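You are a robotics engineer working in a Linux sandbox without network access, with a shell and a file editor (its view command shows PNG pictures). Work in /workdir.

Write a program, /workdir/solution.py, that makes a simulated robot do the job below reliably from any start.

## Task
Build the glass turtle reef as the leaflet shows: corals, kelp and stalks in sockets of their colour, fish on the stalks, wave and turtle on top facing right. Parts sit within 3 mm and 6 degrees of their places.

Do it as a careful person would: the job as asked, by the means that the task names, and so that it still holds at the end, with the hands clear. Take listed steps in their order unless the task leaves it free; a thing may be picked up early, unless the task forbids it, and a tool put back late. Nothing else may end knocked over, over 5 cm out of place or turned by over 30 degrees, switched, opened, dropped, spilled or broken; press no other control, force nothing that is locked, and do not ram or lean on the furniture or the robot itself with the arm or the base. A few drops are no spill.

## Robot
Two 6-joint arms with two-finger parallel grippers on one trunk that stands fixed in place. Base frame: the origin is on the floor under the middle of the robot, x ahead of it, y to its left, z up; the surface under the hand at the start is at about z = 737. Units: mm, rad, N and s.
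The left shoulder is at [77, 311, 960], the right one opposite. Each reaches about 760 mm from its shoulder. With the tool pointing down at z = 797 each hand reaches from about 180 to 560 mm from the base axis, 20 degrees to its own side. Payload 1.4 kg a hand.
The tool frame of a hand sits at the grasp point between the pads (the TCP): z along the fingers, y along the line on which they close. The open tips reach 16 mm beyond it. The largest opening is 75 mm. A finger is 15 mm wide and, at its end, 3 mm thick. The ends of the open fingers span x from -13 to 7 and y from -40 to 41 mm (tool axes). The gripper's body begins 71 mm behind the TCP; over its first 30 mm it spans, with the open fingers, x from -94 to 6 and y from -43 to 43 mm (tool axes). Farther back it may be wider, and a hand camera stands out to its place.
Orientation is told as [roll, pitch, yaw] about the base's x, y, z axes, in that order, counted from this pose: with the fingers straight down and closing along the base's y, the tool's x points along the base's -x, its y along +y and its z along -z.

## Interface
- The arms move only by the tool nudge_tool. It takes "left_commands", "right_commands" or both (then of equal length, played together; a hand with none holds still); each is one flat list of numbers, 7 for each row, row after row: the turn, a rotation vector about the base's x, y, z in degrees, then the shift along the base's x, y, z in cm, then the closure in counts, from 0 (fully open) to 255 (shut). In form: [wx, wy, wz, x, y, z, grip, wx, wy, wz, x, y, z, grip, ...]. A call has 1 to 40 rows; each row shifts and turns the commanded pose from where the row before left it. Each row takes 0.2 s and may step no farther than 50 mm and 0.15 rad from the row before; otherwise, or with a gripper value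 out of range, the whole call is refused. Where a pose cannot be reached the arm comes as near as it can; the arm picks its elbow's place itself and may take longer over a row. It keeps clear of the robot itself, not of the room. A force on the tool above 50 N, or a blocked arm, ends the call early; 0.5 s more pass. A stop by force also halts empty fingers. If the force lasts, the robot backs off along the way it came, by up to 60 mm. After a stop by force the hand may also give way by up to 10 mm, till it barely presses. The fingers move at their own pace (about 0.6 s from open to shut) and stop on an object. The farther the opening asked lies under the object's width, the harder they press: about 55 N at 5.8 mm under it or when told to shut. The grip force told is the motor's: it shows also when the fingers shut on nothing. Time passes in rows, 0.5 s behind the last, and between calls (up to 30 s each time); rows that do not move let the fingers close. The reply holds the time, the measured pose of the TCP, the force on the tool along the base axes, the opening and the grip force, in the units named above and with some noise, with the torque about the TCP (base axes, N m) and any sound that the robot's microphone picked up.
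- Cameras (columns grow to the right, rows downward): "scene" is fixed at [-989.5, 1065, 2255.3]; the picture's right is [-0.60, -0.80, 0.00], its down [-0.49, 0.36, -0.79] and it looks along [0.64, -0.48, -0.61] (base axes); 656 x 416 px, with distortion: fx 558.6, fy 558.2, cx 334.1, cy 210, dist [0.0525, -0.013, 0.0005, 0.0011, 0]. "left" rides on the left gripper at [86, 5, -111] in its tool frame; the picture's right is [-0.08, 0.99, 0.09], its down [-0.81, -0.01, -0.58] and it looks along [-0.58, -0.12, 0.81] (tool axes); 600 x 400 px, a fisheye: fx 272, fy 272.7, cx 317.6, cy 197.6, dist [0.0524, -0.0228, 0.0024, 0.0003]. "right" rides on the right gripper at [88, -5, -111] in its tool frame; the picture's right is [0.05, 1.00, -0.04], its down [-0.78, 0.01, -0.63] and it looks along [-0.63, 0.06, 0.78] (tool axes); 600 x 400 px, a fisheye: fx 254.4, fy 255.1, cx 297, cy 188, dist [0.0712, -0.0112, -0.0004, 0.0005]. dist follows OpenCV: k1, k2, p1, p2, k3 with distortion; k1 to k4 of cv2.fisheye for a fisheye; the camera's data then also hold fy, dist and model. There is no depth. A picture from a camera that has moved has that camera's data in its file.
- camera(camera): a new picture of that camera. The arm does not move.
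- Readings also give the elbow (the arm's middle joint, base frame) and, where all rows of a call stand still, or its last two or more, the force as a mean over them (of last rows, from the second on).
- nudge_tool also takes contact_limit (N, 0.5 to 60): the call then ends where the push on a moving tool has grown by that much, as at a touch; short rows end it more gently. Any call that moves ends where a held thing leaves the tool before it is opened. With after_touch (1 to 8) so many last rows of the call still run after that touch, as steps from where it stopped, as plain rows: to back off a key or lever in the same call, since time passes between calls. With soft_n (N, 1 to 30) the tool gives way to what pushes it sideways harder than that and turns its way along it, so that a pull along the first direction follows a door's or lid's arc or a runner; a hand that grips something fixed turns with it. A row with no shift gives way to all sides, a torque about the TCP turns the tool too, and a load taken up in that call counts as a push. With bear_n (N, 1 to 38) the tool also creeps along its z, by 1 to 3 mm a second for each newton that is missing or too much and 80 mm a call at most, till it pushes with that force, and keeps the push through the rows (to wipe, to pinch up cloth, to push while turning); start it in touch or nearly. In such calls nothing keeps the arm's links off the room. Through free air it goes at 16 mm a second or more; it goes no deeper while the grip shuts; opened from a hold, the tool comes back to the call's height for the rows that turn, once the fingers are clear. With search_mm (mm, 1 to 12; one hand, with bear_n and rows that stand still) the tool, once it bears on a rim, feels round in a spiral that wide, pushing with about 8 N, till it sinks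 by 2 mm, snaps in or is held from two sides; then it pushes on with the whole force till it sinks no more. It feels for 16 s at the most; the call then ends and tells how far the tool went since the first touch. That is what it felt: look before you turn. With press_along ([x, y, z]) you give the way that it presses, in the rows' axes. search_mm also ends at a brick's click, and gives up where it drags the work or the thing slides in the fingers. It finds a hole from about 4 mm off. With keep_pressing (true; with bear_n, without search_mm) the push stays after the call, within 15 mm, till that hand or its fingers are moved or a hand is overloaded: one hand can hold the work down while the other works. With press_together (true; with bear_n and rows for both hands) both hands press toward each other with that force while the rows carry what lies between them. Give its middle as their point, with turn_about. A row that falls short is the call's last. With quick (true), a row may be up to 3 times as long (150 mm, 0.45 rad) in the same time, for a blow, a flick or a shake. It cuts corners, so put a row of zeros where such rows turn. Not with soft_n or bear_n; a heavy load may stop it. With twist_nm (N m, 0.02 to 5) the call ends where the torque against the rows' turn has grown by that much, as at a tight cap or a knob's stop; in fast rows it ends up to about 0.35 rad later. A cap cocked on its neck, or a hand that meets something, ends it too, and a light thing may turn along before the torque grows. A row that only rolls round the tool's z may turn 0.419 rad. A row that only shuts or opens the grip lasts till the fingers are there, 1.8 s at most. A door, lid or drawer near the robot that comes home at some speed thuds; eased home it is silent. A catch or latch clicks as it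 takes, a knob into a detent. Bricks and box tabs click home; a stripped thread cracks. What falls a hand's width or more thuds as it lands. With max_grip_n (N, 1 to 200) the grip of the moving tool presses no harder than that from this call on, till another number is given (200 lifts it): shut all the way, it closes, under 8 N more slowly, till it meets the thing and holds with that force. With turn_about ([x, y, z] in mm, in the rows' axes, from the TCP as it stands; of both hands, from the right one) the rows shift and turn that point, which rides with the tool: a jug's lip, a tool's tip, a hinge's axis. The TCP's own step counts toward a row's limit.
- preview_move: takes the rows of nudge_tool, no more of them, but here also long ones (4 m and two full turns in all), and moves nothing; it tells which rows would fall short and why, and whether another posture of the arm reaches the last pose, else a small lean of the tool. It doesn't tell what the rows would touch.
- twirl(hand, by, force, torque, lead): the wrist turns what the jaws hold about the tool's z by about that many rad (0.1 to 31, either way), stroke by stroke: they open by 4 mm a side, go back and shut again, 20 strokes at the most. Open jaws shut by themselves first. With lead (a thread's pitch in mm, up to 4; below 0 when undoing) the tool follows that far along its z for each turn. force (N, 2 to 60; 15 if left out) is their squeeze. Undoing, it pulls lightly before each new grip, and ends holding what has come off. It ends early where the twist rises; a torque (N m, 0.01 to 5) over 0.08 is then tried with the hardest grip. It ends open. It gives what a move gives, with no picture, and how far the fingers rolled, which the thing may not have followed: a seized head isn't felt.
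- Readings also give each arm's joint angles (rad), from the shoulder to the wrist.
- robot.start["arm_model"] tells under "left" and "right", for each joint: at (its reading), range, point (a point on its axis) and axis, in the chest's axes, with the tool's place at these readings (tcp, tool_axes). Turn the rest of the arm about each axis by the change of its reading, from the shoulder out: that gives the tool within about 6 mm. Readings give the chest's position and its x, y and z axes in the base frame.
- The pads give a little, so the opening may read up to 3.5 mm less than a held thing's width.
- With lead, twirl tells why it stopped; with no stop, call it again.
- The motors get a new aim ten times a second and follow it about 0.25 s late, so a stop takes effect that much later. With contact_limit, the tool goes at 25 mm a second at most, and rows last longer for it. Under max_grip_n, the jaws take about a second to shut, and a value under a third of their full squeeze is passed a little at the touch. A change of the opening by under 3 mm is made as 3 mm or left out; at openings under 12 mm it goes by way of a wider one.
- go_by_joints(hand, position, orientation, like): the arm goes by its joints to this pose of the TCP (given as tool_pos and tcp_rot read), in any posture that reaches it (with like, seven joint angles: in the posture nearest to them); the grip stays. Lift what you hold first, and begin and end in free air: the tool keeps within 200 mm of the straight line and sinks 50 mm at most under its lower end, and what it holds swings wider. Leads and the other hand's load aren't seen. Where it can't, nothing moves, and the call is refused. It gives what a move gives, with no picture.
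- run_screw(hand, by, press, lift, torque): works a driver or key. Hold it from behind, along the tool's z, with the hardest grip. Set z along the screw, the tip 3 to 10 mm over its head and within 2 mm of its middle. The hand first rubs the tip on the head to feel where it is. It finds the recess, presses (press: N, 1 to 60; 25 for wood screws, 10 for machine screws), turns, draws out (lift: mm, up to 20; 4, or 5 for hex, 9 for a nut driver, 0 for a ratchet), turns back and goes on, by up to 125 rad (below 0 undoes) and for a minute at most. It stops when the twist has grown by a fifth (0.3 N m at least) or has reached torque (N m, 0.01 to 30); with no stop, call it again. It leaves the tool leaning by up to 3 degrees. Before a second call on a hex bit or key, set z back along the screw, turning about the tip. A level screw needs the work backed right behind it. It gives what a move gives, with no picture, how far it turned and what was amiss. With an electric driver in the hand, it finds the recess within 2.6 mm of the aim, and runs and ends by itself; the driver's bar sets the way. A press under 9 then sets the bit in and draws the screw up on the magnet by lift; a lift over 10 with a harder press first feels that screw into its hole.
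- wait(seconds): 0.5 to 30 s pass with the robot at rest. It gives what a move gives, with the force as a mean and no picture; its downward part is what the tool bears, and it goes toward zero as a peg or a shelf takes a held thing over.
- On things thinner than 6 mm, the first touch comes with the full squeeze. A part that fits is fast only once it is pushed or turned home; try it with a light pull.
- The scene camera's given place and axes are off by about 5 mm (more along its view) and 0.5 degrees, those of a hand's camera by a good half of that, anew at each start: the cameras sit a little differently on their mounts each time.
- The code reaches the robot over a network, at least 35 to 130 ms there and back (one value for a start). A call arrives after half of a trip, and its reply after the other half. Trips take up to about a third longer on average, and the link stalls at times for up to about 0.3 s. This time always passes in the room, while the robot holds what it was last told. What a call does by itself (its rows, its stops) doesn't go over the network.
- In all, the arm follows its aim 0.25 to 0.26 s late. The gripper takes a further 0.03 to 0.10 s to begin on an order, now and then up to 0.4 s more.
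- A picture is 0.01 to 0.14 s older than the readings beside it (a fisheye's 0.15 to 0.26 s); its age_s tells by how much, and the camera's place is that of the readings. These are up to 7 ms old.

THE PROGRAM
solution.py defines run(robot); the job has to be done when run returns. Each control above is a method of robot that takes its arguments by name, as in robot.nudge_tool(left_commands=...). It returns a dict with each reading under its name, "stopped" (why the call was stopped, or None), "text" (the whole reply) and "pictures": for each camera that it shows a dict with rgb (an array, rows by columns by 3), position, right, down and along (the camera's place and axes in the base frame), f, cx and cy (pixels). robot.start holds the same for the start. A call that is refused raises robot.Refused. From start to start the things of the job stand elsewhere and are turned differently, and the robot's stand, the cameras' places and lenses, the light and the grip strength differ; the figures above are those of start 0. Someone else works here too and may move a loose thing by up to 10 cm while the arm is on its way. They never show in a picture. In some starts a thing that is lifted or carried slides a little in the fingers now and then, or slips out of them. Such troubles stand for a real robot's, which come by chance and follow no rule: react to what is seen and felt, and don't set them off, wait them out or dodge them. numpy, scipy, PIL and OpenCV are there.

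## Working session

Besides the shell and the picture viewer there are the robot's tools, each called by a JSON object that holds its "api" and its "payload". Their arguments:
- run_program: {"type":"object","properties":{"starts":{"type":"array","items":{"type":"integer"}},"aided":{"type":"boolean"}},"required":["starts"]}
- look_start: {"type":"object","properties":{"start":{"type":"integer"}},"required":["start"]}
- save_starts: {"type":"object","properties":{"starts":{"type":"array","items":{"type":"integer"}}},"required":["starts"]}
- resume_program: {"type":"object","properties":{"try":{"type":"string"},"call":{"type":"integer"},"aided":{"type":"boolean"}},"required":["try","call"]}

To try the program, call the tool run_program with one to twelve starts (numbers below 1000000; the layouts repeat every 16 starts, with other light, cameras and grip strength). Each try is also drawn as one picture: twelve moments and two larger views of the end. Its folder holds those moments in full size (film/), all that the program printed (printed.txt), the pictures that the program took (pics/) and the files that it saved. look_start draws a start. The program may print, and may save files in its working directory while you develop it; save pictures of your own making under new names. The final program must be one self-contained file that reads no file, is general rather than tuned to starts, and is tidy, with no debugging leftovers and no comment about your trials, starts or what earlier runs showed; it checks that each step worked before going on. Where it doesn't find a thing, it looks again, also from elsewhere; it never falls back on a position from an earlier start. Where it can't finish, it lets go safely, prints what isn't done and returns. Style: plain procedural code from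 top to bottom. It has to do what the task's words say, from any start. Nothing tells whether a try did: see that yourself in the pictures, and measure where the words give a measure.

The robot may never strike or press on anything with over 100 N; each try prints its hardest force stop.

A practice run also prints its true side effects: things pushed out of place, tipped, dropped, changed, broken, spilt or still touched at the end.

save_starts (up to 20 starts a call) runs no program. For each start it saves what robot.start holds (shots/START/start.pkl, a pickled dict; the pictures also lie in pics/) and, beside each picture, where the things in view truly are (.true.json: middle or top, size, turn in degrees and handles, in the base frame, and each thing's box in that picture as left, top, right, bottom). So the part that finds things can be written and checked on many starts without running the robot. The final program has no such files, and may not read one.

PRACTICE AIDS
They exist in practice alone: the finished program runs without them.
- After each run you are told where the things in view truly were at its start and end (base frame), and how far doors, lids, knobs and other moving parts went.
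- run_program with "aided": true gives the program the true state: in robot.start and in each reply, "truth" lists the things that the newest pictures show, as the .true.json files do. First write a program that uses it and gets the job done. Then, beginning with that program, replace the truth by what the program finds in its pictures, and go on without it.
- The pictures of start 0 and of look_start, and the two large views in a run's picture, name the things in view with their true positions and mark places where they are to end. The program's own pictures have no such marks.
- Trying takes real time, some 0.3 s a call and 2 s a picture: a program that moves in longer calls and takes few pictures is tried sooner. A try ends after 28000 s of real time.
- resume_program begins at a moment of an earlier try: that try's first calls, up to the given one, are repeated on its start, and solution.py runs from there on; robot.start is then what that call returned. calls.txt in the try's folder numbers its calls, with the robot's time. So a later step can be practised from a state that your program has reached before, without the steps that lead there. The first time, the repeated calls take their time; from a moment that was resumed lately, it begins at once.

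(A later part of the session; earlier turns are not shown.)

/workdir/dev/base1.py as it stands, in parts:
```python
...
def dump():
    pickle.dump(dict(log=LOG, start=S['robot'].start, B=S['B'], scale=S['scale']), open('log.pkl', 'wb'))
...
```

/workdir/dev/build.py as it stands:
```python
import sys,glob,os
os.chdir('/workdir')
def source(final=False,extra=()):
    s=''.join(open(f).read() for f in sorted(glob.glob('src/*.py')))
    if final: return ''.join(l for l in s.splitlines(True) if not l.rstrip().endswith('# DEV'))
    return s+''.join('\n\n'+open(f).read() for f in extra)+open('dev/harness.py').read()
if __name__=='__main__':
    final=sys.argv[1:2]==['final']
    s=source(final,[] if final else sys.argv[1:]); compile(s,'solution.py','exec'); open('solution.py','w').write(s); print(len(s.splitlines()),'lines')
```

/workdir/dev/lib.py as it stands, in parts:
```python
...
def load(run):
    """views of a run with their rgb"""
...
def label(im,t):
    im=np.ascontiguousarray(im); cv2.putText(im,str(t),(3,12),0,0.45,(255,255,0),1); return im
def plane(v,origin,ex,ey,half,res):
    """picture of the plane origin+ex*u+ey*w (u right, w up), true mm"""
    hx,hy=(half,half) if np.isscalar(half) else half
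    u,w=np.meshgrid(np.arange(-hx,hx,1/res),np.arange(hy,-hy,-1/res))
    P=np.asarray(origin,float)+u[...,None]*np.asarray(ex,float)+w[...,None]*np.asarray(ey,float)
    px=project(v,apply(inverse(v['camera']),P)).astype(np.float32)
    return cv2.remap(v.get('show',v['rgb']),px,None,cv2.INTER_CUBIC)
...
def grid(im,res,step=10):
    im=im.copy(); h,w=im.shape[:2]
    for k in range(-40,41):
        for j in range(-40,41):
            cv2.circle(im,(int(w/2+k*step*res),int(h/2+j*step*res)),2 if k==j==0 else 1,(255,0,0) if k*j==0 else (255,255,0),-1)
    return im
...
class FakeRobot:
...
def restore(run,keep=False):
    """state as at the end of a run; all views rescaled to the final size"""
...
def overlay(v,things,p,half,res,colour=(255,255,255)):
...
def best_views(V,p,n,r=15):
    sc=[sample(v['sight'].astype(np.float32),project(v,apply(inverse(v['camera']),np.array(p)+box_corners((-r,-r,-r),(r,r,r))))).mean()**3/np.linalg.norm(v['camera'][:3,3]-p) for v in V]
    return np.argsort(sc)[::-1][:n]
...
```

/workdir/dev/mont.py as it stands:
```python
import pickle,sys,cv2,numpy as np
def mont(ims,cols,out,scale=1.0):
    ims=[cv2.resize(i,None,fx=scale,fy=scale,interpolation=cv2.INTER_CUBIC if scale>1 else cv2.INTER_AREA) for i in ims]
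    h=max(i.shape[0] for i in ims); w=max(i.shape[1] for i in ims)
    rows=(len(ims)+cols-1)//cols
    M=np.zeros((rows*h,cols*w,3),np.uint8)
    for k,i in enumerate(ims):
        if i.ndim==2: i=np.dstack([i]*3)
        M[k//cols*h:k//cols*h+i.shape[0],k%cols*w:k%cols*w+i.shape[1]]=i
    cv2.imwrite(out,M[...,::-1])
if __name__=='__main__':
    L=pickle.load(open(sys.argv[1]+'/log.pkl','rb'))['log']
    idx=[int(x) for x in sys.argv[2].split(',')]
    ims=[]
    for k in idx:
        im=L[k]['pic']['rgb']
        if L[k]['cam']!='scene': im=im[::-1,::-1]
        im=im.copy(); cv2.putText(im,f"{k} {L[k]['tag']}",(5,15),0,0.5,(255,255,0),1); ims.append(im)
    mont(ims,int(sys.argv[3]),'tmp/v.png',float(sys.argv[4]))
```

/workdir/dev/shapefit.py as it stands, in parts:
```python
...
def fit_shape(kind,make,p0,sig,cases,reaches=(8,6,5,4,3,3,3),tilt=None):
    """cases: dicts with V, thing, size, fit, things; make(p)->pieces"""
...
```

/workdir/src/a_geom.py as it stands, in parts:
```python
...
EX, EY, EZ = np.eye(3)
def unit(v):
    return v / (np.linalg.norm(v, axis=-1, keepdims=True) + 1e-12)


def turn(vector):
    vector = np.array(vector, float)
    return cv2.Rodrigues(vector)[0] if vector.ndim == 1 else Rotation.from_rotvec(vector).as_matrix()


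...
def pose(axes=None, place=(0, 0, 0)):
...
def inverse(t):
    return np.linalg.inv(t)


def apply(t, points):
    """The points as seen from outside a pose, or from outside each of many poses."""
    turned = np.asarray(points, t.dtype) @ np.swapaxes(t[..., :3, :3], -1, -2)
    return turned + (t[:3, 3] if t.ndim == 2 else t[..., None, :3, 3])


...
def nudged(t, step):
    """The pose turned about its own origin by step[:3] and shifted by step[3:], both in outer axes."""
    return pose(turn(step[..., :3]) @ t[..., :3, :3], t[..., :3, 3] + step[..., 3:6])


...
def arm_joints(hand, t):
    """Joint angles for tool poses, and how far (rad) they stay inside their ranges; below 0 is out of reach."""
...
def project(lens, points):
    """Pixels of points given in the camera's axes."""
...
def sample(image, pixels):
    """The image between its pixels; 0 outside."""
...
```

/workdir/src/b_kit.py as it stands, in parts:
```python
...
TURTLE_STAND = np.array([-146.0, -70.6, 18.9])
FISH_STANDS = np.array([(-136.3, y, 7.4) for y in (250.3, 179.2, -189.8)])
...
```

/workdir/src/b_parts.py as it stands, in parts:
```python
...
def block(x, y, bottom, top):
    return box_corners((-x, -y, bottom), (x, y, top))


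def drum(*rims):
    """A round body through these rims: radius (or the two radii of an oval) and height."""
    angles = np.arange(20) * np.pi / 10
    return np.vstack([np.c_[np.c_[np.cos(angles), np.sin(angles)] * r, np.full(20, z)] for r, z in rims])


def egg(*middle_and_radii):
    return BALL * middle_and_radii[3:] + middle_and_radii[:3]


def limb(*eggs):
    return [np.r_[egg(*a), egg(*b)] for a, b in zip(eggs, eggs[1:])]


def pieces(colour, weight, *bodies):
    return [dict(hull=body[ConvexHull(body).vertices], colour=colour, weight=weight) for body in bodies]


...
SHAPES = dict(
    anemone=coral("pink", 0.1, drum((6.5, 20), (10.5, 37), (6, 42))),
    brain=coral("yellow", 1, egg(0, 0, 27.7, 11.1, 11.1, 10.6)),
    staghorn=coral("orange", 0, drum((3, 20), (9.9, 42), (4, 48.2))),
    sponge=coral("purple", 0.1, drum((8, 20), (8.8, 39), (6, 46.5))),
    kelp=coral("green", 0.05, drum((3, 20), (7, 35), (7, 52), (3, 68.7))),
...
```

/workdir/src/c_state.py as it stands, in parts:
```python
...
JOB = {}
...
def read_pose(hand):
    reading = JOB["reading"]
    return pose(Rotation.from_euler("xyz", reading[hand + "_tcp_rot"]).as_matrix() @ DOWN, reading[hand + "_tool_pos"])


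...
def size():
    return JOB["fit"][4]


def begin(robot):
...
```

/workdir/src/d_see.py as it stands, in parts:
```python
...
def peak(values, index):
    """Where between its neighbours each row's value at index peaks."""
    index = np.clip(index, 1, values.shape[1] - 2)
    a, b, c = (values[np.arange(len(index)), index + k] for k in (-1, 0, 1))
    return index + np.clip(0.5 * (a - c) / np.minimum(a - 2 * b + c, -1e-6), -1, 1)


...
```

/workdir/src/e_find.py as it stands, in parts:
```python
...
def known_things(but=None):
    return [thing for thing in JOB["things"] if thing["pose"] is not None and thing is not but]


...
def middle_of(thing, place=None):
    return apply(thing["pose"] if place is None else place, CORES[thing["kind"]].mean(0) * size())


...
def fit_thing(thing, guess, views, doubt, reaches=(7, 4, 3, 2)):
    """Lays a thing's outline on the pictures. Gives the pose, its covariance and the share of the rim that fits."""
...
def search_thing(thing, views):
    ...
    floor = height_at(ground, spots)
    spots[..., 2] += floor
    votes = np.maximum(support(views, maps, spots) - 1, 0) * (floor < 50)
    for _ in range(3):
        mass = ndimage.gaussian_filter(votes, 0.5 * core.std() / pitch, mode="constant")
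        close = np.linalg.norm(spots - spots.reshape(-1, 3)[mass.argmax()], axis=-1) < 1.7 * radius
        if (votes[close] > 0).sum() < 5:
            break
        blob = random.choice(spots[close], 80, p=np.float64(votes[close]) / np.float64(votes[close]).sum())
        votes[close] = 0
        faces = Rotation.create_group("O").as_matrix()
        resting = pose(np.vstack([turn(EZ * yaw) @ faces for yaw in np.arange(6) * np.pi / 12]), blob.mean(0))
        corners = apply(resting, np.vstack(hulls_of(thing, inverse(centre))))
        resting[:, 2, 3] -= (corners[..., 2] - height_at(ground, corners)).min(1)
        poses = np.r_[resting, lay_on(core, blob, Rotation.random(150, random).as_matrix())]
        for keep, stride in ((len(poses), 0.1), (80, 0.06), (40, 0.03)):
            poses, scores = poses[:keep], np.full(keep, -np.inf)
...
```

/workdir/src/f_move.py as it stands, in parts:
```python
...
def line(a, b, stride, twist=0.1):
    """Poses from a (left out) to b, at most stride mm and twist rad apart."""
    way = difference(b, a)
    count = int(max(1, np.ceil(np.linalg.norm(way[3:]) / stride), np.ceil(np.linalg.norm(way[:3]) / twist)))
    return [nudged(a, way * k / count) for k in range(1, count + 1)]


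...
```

```bash
cd /workdir; grep -hE "FEEL|seat|real|stopped" runs/015_start*/notes.txt | sed 's/np.float64//g' | cut -c1-230
```

```text
[13] seat left [-2.66  3.83  0.08] kin [-0.78  4.46  0.45] bloom 0.29 249 0.52
[22] seat right [ 4.34 -2.4  -5.67] kin [ 5.54 -2.18 -5.27] bloom 0.68 236 0.35
[32] FEEL mat left 0 [((16.3), (0.2), 0.6, np.True_), ((14.3), (-0.0), 2.7, np.True_), ((14.3), (-0.2), 6.9, np.True_)]
[41] FEEL mat left 0.5 [((16.9), (28.3), 0.5, np.True_), ((15.3), (28.5), 6.0, np.True_), ((15.3), (28.9), 12.1, np.True_)]
[50] FEEL mat left 0.8 [((15.2), (45.3), 1.3, np.True_), ((13.9), (46.3), 1.7, np.True_), ((13.4), (46.5), 3.4, np.False_)]
[60] FEEL mat left -0.5 [((16.4), (-28.8), 4.0, np.True_), ((16.4), (-29.2), 8.0, np.True_), ((16.2), (-29.8), 14.4, np.True_)]
[70] FEEL mat right 0 [((14.6), (0.0), 1.0, np.True_), ((14.3), (0.0), 12.4, np.True_), ((14.3), (-0.4), 23.5, np.True_)]
[79] FEEL mat right 0.5 [((15.1), (28.5), 1.7, np.False_), ((14.0), (28.6), 23.1, np.False_), ((11.3), (28.3), 29.1, np.False_)]
[88] FEEL mat right 0.8 [((14.0), (45.5), 1.7, np.False_), ((12.9), (47.1), 3.2, np.False_), ((12.5), (48.1), 6.7, np.False_)]
[97] FEEL mat right -0.5 [((16.5), (-29.2), 4.0, np.True_), ((16.6), (-29.6), 14.2, np.True_), ((16.5), (-30.3), 21.1, np.True_)]
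[98] real 232 s cpu 22 s
[13] seat left [-10.24   1.67   0.88] kin [-8.45  1.53  1.86] bloom 0.42 256 0.36
[22] seat right [-2.74 -1.99  3.57] kin [-0.95 -2.15  4.7 ] bloom 0.33 252 0.27
[32] FEEL fish 0 [(3, 14.3, [0.2, -1.1, 1.1]), (10, 14.3, [0.0, 0.8, -1.2])]
[43] FEEL fish 1.57 [(3, 33.0, [1.0, -1.0, -0.2]), (10, 33.2, [-0.1, 0.0, -1.3])]
[54] FEEL fish 0.8 [(3, 18.7, [0.6, -0.1, 0.8]), (10, 18.5, [0.2, -0.5, -1.2])]
[70] FEEL turtle 0 [(24, 11.3, [-0.1, -0.1, 0.4]), (17, 34.2, [0.1, 0.8, 1.2]), (10, 34.2, [-0.5, -0.1, 9.9])]
[85] FEEL turtle 1.57 [(24, 56.9, [0.6, -1.0, 1.2]), (17, 59.0, [-0.9, 0.3, 1.3]), (10, 59.0, [0.8, 0.0, 0.7])]
[100] FEEL turtle 0.6 [(24, 0.0, [-0.4, 0.1, 1.3]), (17, 47.7, [-0.7, -0.1, 1.0]), (10, 54.0, [-0.6, -1.0, 6.6])]
[115] FEEL turtle 1.0 [(24, 0.0, [0.2, 0.2, 0.7]), (17, 50.0, [0.0, 0.2, 0.8]), (10, 66.8, [0.0, -0.1, 0.4])]
[122] FEEL stalk 0 [(40, 6.7, [-0.3, -0.7, 0.8])]
[123] FEEL brain 0 no
[123] real 356 s cpu 13 s
```

```bash
cd /workdir
cat > dev/sf_turtle.py <<'E'
exec(open('dev/shapefit.py').read())
def make(p):
    sx,sz,sa,sb,sc,hx,hz,ha,hb,hc=p[:10]
    F=limb(*[tuple(e[:3])+(e[3],e[3],e[4]) for e in p[10:30].reshape(4,5)])+limb(*[tuple(e[:3])+(e[3],e[3],e[4]) for e in p[30:40].reshape(2,5)])
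    return pieces('green',0,block(5.7,3.7,0,14))+pieces('green',1,egg(sx,0,sz,sa,sb,sc),egg(hx,0,hz,ha,hb,hc),*F,*(f*(1,-1,1) for f in F))
p0=np.r_[0,21,22,18.5,9,29,22,8,5.5,5, 14,15,19,4,2, 17,27,20,6,1.5, 12,38,20,5,1.3, 0,46,19,1.2,1, -17,11,18,4,1.5, -28,18,17,1.3,1]
SHAPES['turtle']=make(p0); cases=[]
for st in ('runs/011_start39','runs/011_start27'):
    V=restore(st)['views']
    t=dict(kind='turtle',pose=pose(turn(-EZ*np.pi/2),(TURTLE_STAND-EZ*12)*size()),hand=None); JOB['things']=[t]
    cases.append(dict(V=[V[i] for i in best_views(V,middle_of(t),9)],thing=t,fit=JOB['fit'],things=[t],doubt=[1e-4,1e-4,.02,.1,.1,.01]))
p=fit_shape('turtle',make,p0,np.r_[[3]*10,np.tile([2,2,2,1,.5],6)],cases)
print(p[:10].round(1).tolist(),p[10:].reshape(-1,5).round(1).tolist())
ims=[]
for c in cases:
    JOB['fit']=c['fit']; t=c['thing']; m=middle_of(t)
    W=sorted(c['V'],key=lambda v:unit(v['camera'][:3,3]-m)[2])
    for v in W[:2]+W[-1:]: ims.append(label(overlay(v,[t],m,(52,38),4),(v['camera'][:3,3]-m).round()))
mont(ims,3,'tmp/m.png')
E
python3 dev/sf_turtle.py
```

```text
8 [0.41 0.37] step 1.49
6 [0.64 0.49] step 1.28
5 [0.74 0.55] step 0.56
4 [0.79 0.6 ] step 0.37
3 [0.79 0.6 ] step 0.31
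3 [0.8 0.6] step 0.19
3 [0.8  0.59] step 0.19
[0.2, 22.4, 23.1, 18.2, 8.2, 28.8, 25.4, 8.8, 5.4, 5.8] [[16.1, 16.4, 20.8, 4.2, 2.7], [17.3, 27.2, 19.8, 5.4, 2.1], [12.0, 37.9, 18.6, 4.8, 0.8], [-0.1, 46.6, 16.2, 1.2, 0.7], [-18.9, 12.9, 19.1, 5.1, 1.6], [-27.7, 19.6, 16.4, 2.0, 0.8]]
```

View /workdir/tmp/m.png

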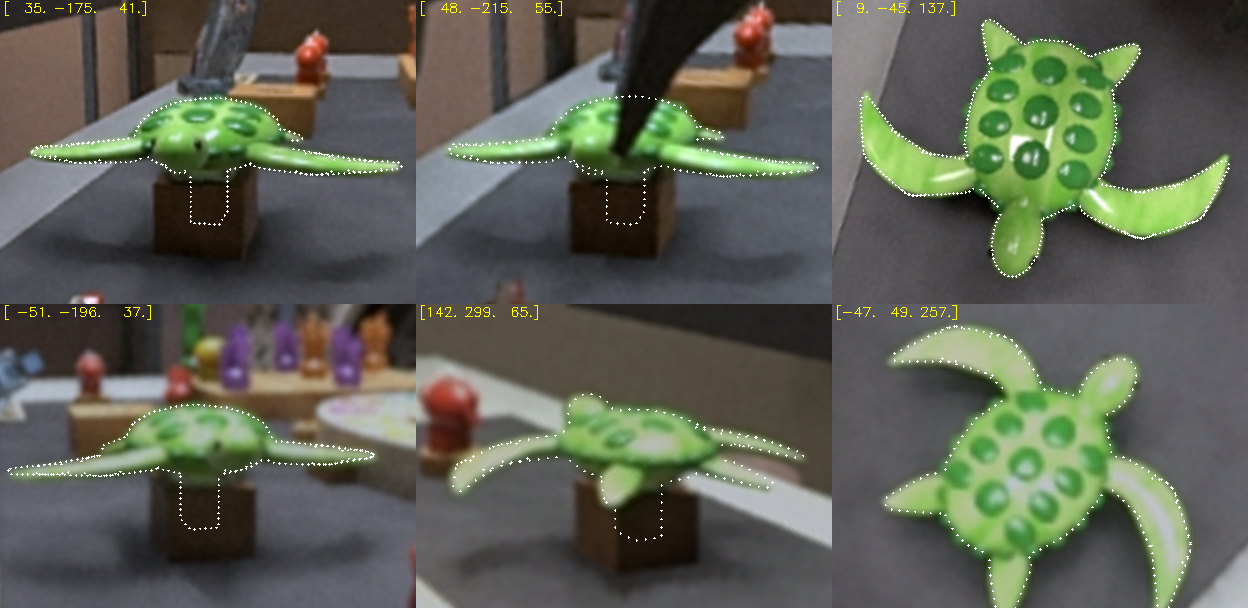

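```bash
cd /workdir; cat > dev/sf_fish.py <<'E'
exec(open('dev/shapefit.py').read())
def make(p):
    r,h,x,z,a,b,c,tx,tz,th,t0=p
    tail=np.array([(t0,1.5*s,z+2*u) for s in (-1,1) for u in (-1,1)]+[(tx,s,tz+th*u) for s in (-1,1) for u in (-1,1)])
    return pieces('red',1,drum((r,0),(r,h)),egg(x,0,z,a,b,c),tail)
p0=np.r_[7.2,9,0,16,14.3,7.3,8,-19.5,16,6,-13]
SHAPES['fish']=make(p0); cases=[]
for st,k in (('runs/011_start39',2),('runs/011_start39',1),('runs/011_start27',0),('runs/015_start17',0),('runs/015_start17',2),('runs/015_start25',1)):
    V=restore(st)['views']; V=[v for v in V if v['located']]
    t=dict(kind='fish',pose=pose(turn(-EZ*np.pi/2),FISH_STANDS[k]*size()),hand=None); JOB['things']=[t]
    cases.append(dict(V=[V[i] for i in best_views(V,middle_of(t),7)],thing=t,fit=JOB['fit'],things=[t],doubt=[1e-4,1e-4,.03,.3,.3,.01]))
p=fit_shape('fish',make,p0,np.r_[[1.5]*11],cases,reaches=(4,3,3,2,2))
print(p.round(1).tolist())
ims=[]
for c in cases:
    JOB['fit']=c['fit']; t=c['thing']; m=middle_of(t); print(t['pose'][:3,3]/size())
    v=max(c['V'],key=lambda v:abs(unit(v['camera'][:3,3]-m)[0])/np.linalg.norm(v['camera'][:3,3]-m))
    ims.append(label(overlay(v,[t],m,22,4.8),(v['camera'][:3,3]-m).round()))
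a=np.hstack([i[:210,:210] for i in ims])
R=restore('runs/011_start39',True); V=R['views']; t=[t for t in known_things() if t['kind']=='wave'][0]; m=middle_of(t)
W=[V[i] for i in best_views(V,m,8,40)]
t['pose']=pose(turn(EZ*np.arctan2(*t['pose'][1::-1,0])),t['pose'][:3,3]*[1,1,0])
t['pose'],_,sh=fit_thing(t,t['pose'],W,np.diag([1e-4,1e-4,.3,10,10,.01])**2); print(sh,t['pose'])
m=apply(t['pose'],[0,0,58])
b=np.hstack([label(overlay(v,[t],m,(45,66),3.5),(v['camera'][:3,3]-m).round())[:460,:315] for v in W[:4]])
cv2.imwrite('tmp/m.png',np.vstack([a,b])[...,::-1])
E
python3 dev/sf_fish.py
```

```text
4 [0.36 0.68 0.59 0.78 0.44 0.83] step 0.57
3 [0.42 0.78 0.69 0.8  0.58 0.86] step 0.54
3 [0.46 0.8  0.71 0.8  0.66 0.88] step 0.37
2 [0.47 0.81 0.72 0.8  0.71 0.89] step 0.11
2 [0.46 0.81 0.71 0.8  0.7  0.89] step 0.12
[7.0, 9.1, -0.0, 16.6, 14.6, 7.5, 8.0, -19.2, 16.5, 5.2, -14.5]
[-135.76 -189.67    7.4 ]
[-136.38  179.65    7.4 ]
[-136.53  250.12    7.4 ]
[-136.38  250.38    7.4 ]
[-136.18 -189.13    7.4 ]
[-136.34  179.08    7.4 ]
0.25372460496613997 [[  -1.     -0.05   -0.   -181.66]
 [   0.05   -1.      0.     88.48]
 [  -0.      0.      1.      0.  ]
 [   0.      0.      0.      1.  ]]
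```

View /workdir/tmp/m.png

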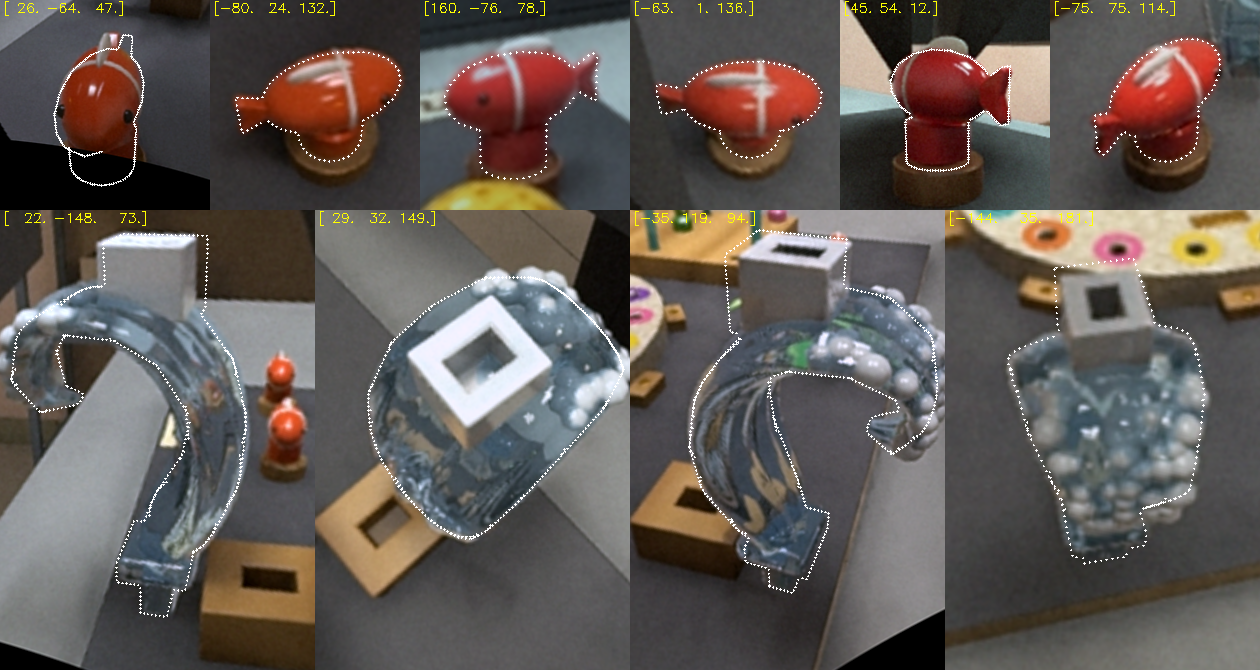

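```bash
cd /workdir; cat > dev/t4.py <<'E'
exec(open('dev/lib.py').read())
from scipy.optimize import least_squares
R=restore('runs/011_start39',True); V=R['views']; t=[t for t in known_things() if t['kind']=='wave'][0]; m=middle_of(t); s=size(); print(s)
W=[V[i] for i in best_views(V,m,9,40)]
P0=pose(turn(EZ*(np.pi-.05)),(-181.66,88.48,0))
def rect(cx,cy,a,b,z,n=9):
    u=np.linspace(-.75,.75,n); o=np.ones(n)
    return np.vstack([np.c_[cx+a*k*o,cy+b*u,z*o,0*o,o,0*o] for k in(-1,1)]+[np.c_[cx+a*u,cy+b*k*o,z*o,o,0*o,0*o] for k in (-1,1)])
def model(p):
    cx,cy,yaw,a,b,z,ha,hb=p; r=np.r_[rect(0,0,a,b,z),rect(0,0,ha,hb,z)]; T=P0@pose(turn(EZ*yaw),(cx,cy,0))
    return apply(T,r[:,:3]*s),r[:,3:]@T[:3,:3].T
p=np.array([3,0,0,11,9.7,111,6,4.]); U=[v for v in W if v['camera'][2,3]>150]
for reach in (6,4,3,2,2):
    obs=[]
    for v in U:
        P,D=model(p); px=project(v,apply(inverse(v['camera']),P)); n=unit(project(v,apply(inverse(v['camera']),P+.1*D))-px)[:,::-1]*(1,-1)
        st=np.arange(-reach-1,reach+1.01,.5); pr=sample(v['image'].mean(2),px[:,None]+n[:,None]*st[:,None]); g=abs(pr[:,4:]-pr[:,:-4])
        obs.append((px+n*(st[2]+.5*peak(g,g.argmax(1)))[:,None],n))
    r=least_squares(lambda p:np.concatenate([((project(v,apply(inverse(v['camera']),model(p)[0]))-o)*n).sum(1) for v,(o,n) in zip(U,obs)]),p,loss='cauchy',f_scale=.15*reach); p=r.x
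print(len(U),p,np.median(abs(r.fun)))
T=P0@pose(turn(EZ*p[2]),(0,p[1],0)); ims=[]
for v in W:
    c=apply(inverse(T),v['camera'][:3,3]); k=int(abs(c[1])>abs(c[0]))
    if c[2]>2*abs(c[k]): continue
    o=np.array([0,0,12.]); o[k]=np.sign(c[k])*(4.2,7.2)[k]
    ims.append(label(grid(plane(v,apply(T,o),T[:3,1-k],EZ,20,7.5),7.5,4),c.round()))
mont(ims[:8],4,'tmp/m.png'); pickle.dump((T,p),open('tmp/wave39.pkl','wb'))
E
python3 dev/t4.py
```

```text
1.0078908676928733
6 [  1.85  -0.12  -0.02  10.6    9.36 111.3    5.38   3.79] 0.4344531135527145
```

View /workdir/tmp/m.png

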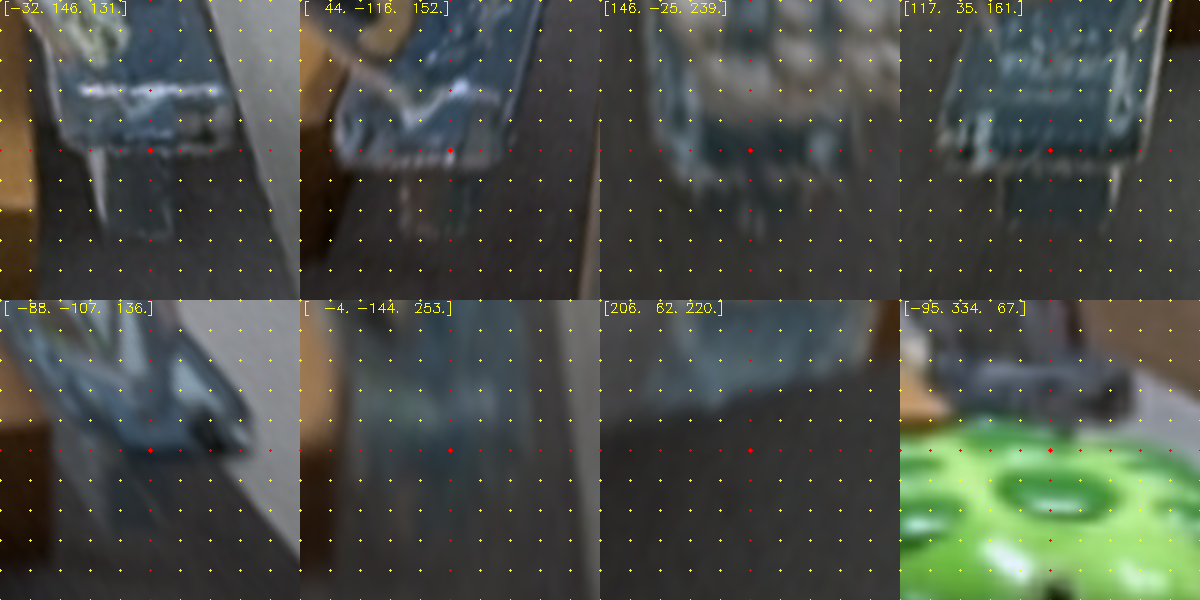

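```bash
cd /workdir; cat > dev/t_fric.py <<'E'
exec(open('dev/lib.py').read())
im=np.full((460,1260,3),255,np.uint8)
for row,run in enumerate(('runs/014_start25','runs/015_start17')):
  R=pickle.load(open(run+'/rec.pkl','rb')); begin(FakeRobot(R['start'])); h='left'; cmd=read_pose(h); D=[]
  for name,kw,r in R['calls'][:560]:
    if name!='nudge_tool' or h+'_commands' not in kw: continue
    q0=arm_joints(h,read_pose(h))[0]; c0=cmd; rows=np.reshape(kw[h+'_commands'],(-1,7))
    for w in rows: cmd=nudged(cmd,np.r_[np.radians(w[:3]),w[3:6]*10])
    JOB['reading']=r
    if r['stopped'] or 'out of reach' in r['text']: cmd=read_pose(h); continue
    if r[h+'_grasp_force']>2 or abs(r[h+'_wrist_force'][2])>2.5 or not rows[:,:6].any(): continue
    c=arm_joints(h,cmd)[0]; q=arm_joints(h,read_pose(h))[0]; D.append((c-q0,c-q))
  D=np.array(D)*1000
  for j in range(6):
    o=np.array([105+210*j,115+230*row]); k=9
    for g in range(-10,11,5): cv2.line(im,tuple(o+(g*k,-100)),tuple(o+(g*k,100)),(200,200,200)); cv2.line(im,tuple(o+(-100,g*k)),tuple(o+(100,g*k)),(200,200,200))
    for a,b in D[:,:,j]: cv2.circle(im,tuple((o+np.clip([a*k,-b*k],-100,100)).astype(int)),1,(200,0,0),-1)
cv2.imwrite('tmp/m.png',im)
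E
python3 dev/t_fric.py
```

```text
(no output)
```

View /workdir/tmp/m.png

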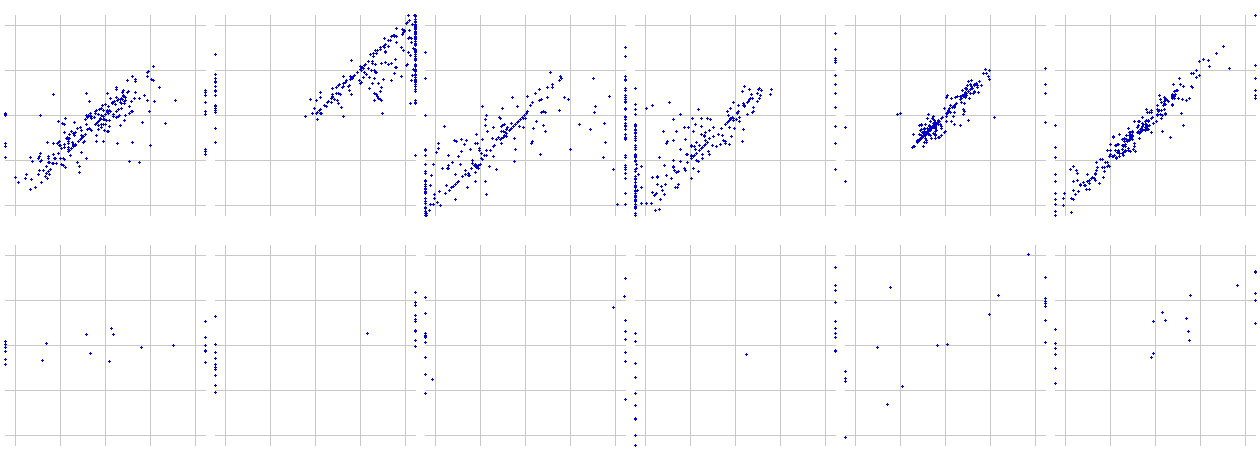

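```bash
cd /workdir; cat > dev/t_fric.py <<'E'
exec(open('dev/lib.py').read())
im=np.full((660,1260,3),255,np.uint8)
R=pickle.load(open('runs/014_start25/rec.pkl','rb')); begin(FakeRobot(R['start'])); h='left'; cmd=read_pose(h); D=[]
for i,(name,kw,r) in enumerate(R['calls'][:330]):
    if name!='nudge_tool' or h+'_commands' not in kw: continue
    q0=arm_joints(h,read_pose(h))[0]; c0=cmd; rows=np.reshape(kw[h+'_commands'],(-1,7))
    for w in rows: cmd=nudged(cmd,np.r_[np.radians(w[:3]),w[3:6]*10])
    JOB['reading']=r
    if r['stopped'] or 'out of reach' in r['text']: cmd=read_pose(h); continue
    c=arm_joints(h,cmd)[0]; q=arm_joints(h,read_pose(h))[0]
    if 92<i<112: print(i,len(rows),(c*1000).round(1),(np.array(r[h+'_joint angles'])[[0,1,3,4,5,6]]*1000).round(),((c-q)*1000).round(1))
    for j in range(6):
        y=55+110*j
        for g in (-5,0,5): cv2.line(im,(i*4,y+g*5),(i*4+4,y+g*5),(200,200,200))
        cv2.line(im,(i*4-70,int(y-5*np.clip((c-q0)[j]*1000,-10,10))),(i*4-70,int(y-5000*(c-q)[j])),(0,180,0))
        cv2.circle(im,(i*4-70,int(y-5000*(c-q)[j])),2,(200,0,0) if rows[:,:6].any() else (0,0,255),-1)
cv2.imwrite('tmp/m.png',im)
E
python3 dev/t_fric.py
```

```text
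93 4 [  36.7  395.5 2001.8  801.2   14.1 -735. ] [ -35.  393. 1998.  812. 1585.  730.] [  0.9   2.8   3.8 -11.2   0.7  -5.3]
94 2 [  37.1  400.3 2000.8  797.4   14.1 -734.6] [ -37.  400. 1997.  810. 1585.  730.] [  2.    0.2   4.7 -12.3  -0.7  -3.3]
95 2 [  37.1  401.4 1999.1  798.    14.1 -734.6] [ -35.  400. 1997.  808. 1585.  730.] [  2.8   1.    3.3 -10.3  -0.7  -3.5]
96 3 [  37.1  401.4 1999.1  798.    14.1 -734.6] [ -37.  401. 1998.  803. 1585.  731.] [-0.   0.4  1.6 -3.9  1.1 -2.2]
97 3 [  37.1  401.4 1999.1  798.    14.1 -734.6] [ -37.  401. 1998.  803. 1585.  731.] [ 0.3  0.4  1.6 -3.9  1.1 -1.9]
98 2 [  35.1  408.4 2011.   779.1   12.  -735. ] [ -35.  405. 2005.  791. 1585.  731.] [  1.5   1.6   7.6 -13.9  -1.2  -3.1]
99 2 [  35.1  412.1 2012.8  773.6   12.  -735. ] [ -35.  407. 2011.  784. 1585.  731.] [ -0.1   4.2   2.  -10.9  -1.2  -2.7]
100 2 [  35.1  415.  2009.5  774.    12.  -735. ] [ -35.  414. 2007.  785. 1585.  731.] [ 0.5  1.8  1.9 -9.8 -1.4 -4.1]
101 2 [  35.1  415.  2007.3  776.1   12.  -735. ] [ -35.  412. 2007.  785. 1585.  731.] [ 0.5  1.9 -0.3 -7.7 -1.4 -4.1]
102 2 [  35.1  415.1 2005.1  778.3   12.  -735. ] [ -35.  412. 2007.  785. 1585.  731.] [-0.6  2.3 -2.5 -5.9 -1.3 -3.3]
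103 2 [  35.1  415.4 2002.9  780.2   12.  -735. ] [ -35.  414. 2004.  785. 1585.  731.] [ 0.6  1.3  1.  -6.3 -0.5 -4. ]
104 2 [  35.1  413.5 2006.3  778.6   12.  -734.9] [ -35.  412. 2004.  785. 1585.  731.] [ 0.4  1.7  2.  -5.6 -1.  -2.2]
105 3 [  35.1  413.5 2006.3  778.6   12.  -734.9] [ -35.  414. 2004.  785. 1585.  731.] [ 0.4  1.7  2.4 -6.7 -1.8 -2.1]
106 3 [  35.1  413.5 2006.3  778.6   12.  -734.9] [ -35.  414. 2004.  785. 1585.  731.] [ 0.4  1.7  2.4 -6.7 -1.8 -2.1]
107 3 [  36.7  423.9 2021.1  753.5   12.  -735. ] [ -35.  421. 2018.  764. 1585.  731.] [  2.2   1.4   6.5 -12.7  -1.3  -4.1]
108 2 [  36.8  427.4 2022.1  748.8   12.  -734.9] [ -35.  424. 2018.  761. 1585.  731.] [  1.6   3.5   4.  -12.3  -1.3  -4.6]
109 2 [  36.8  430.  2020.6  747.8   12.  -734.9] [ -37.  428. 2018.  757. 1585.  731.] [-0.1  2.9  1.9 -9.6 -1.2 -2.3]
110 2 [  36.4  430.3 2018.8  749.3   12.  -735.4] [ -37.  428. 2018.  757. 1585.  731.] [-0.6  3.5 -0.4 -7.9 -1.2 -2.8]
111 2 [  35.9  430.8 2016.6  751.    11.9 -735.8] [ -35.  429. 2016.  757. 1585.  731.] [ 0.2  2.3  0.7 -7.7 -1.3 -4. ]
```

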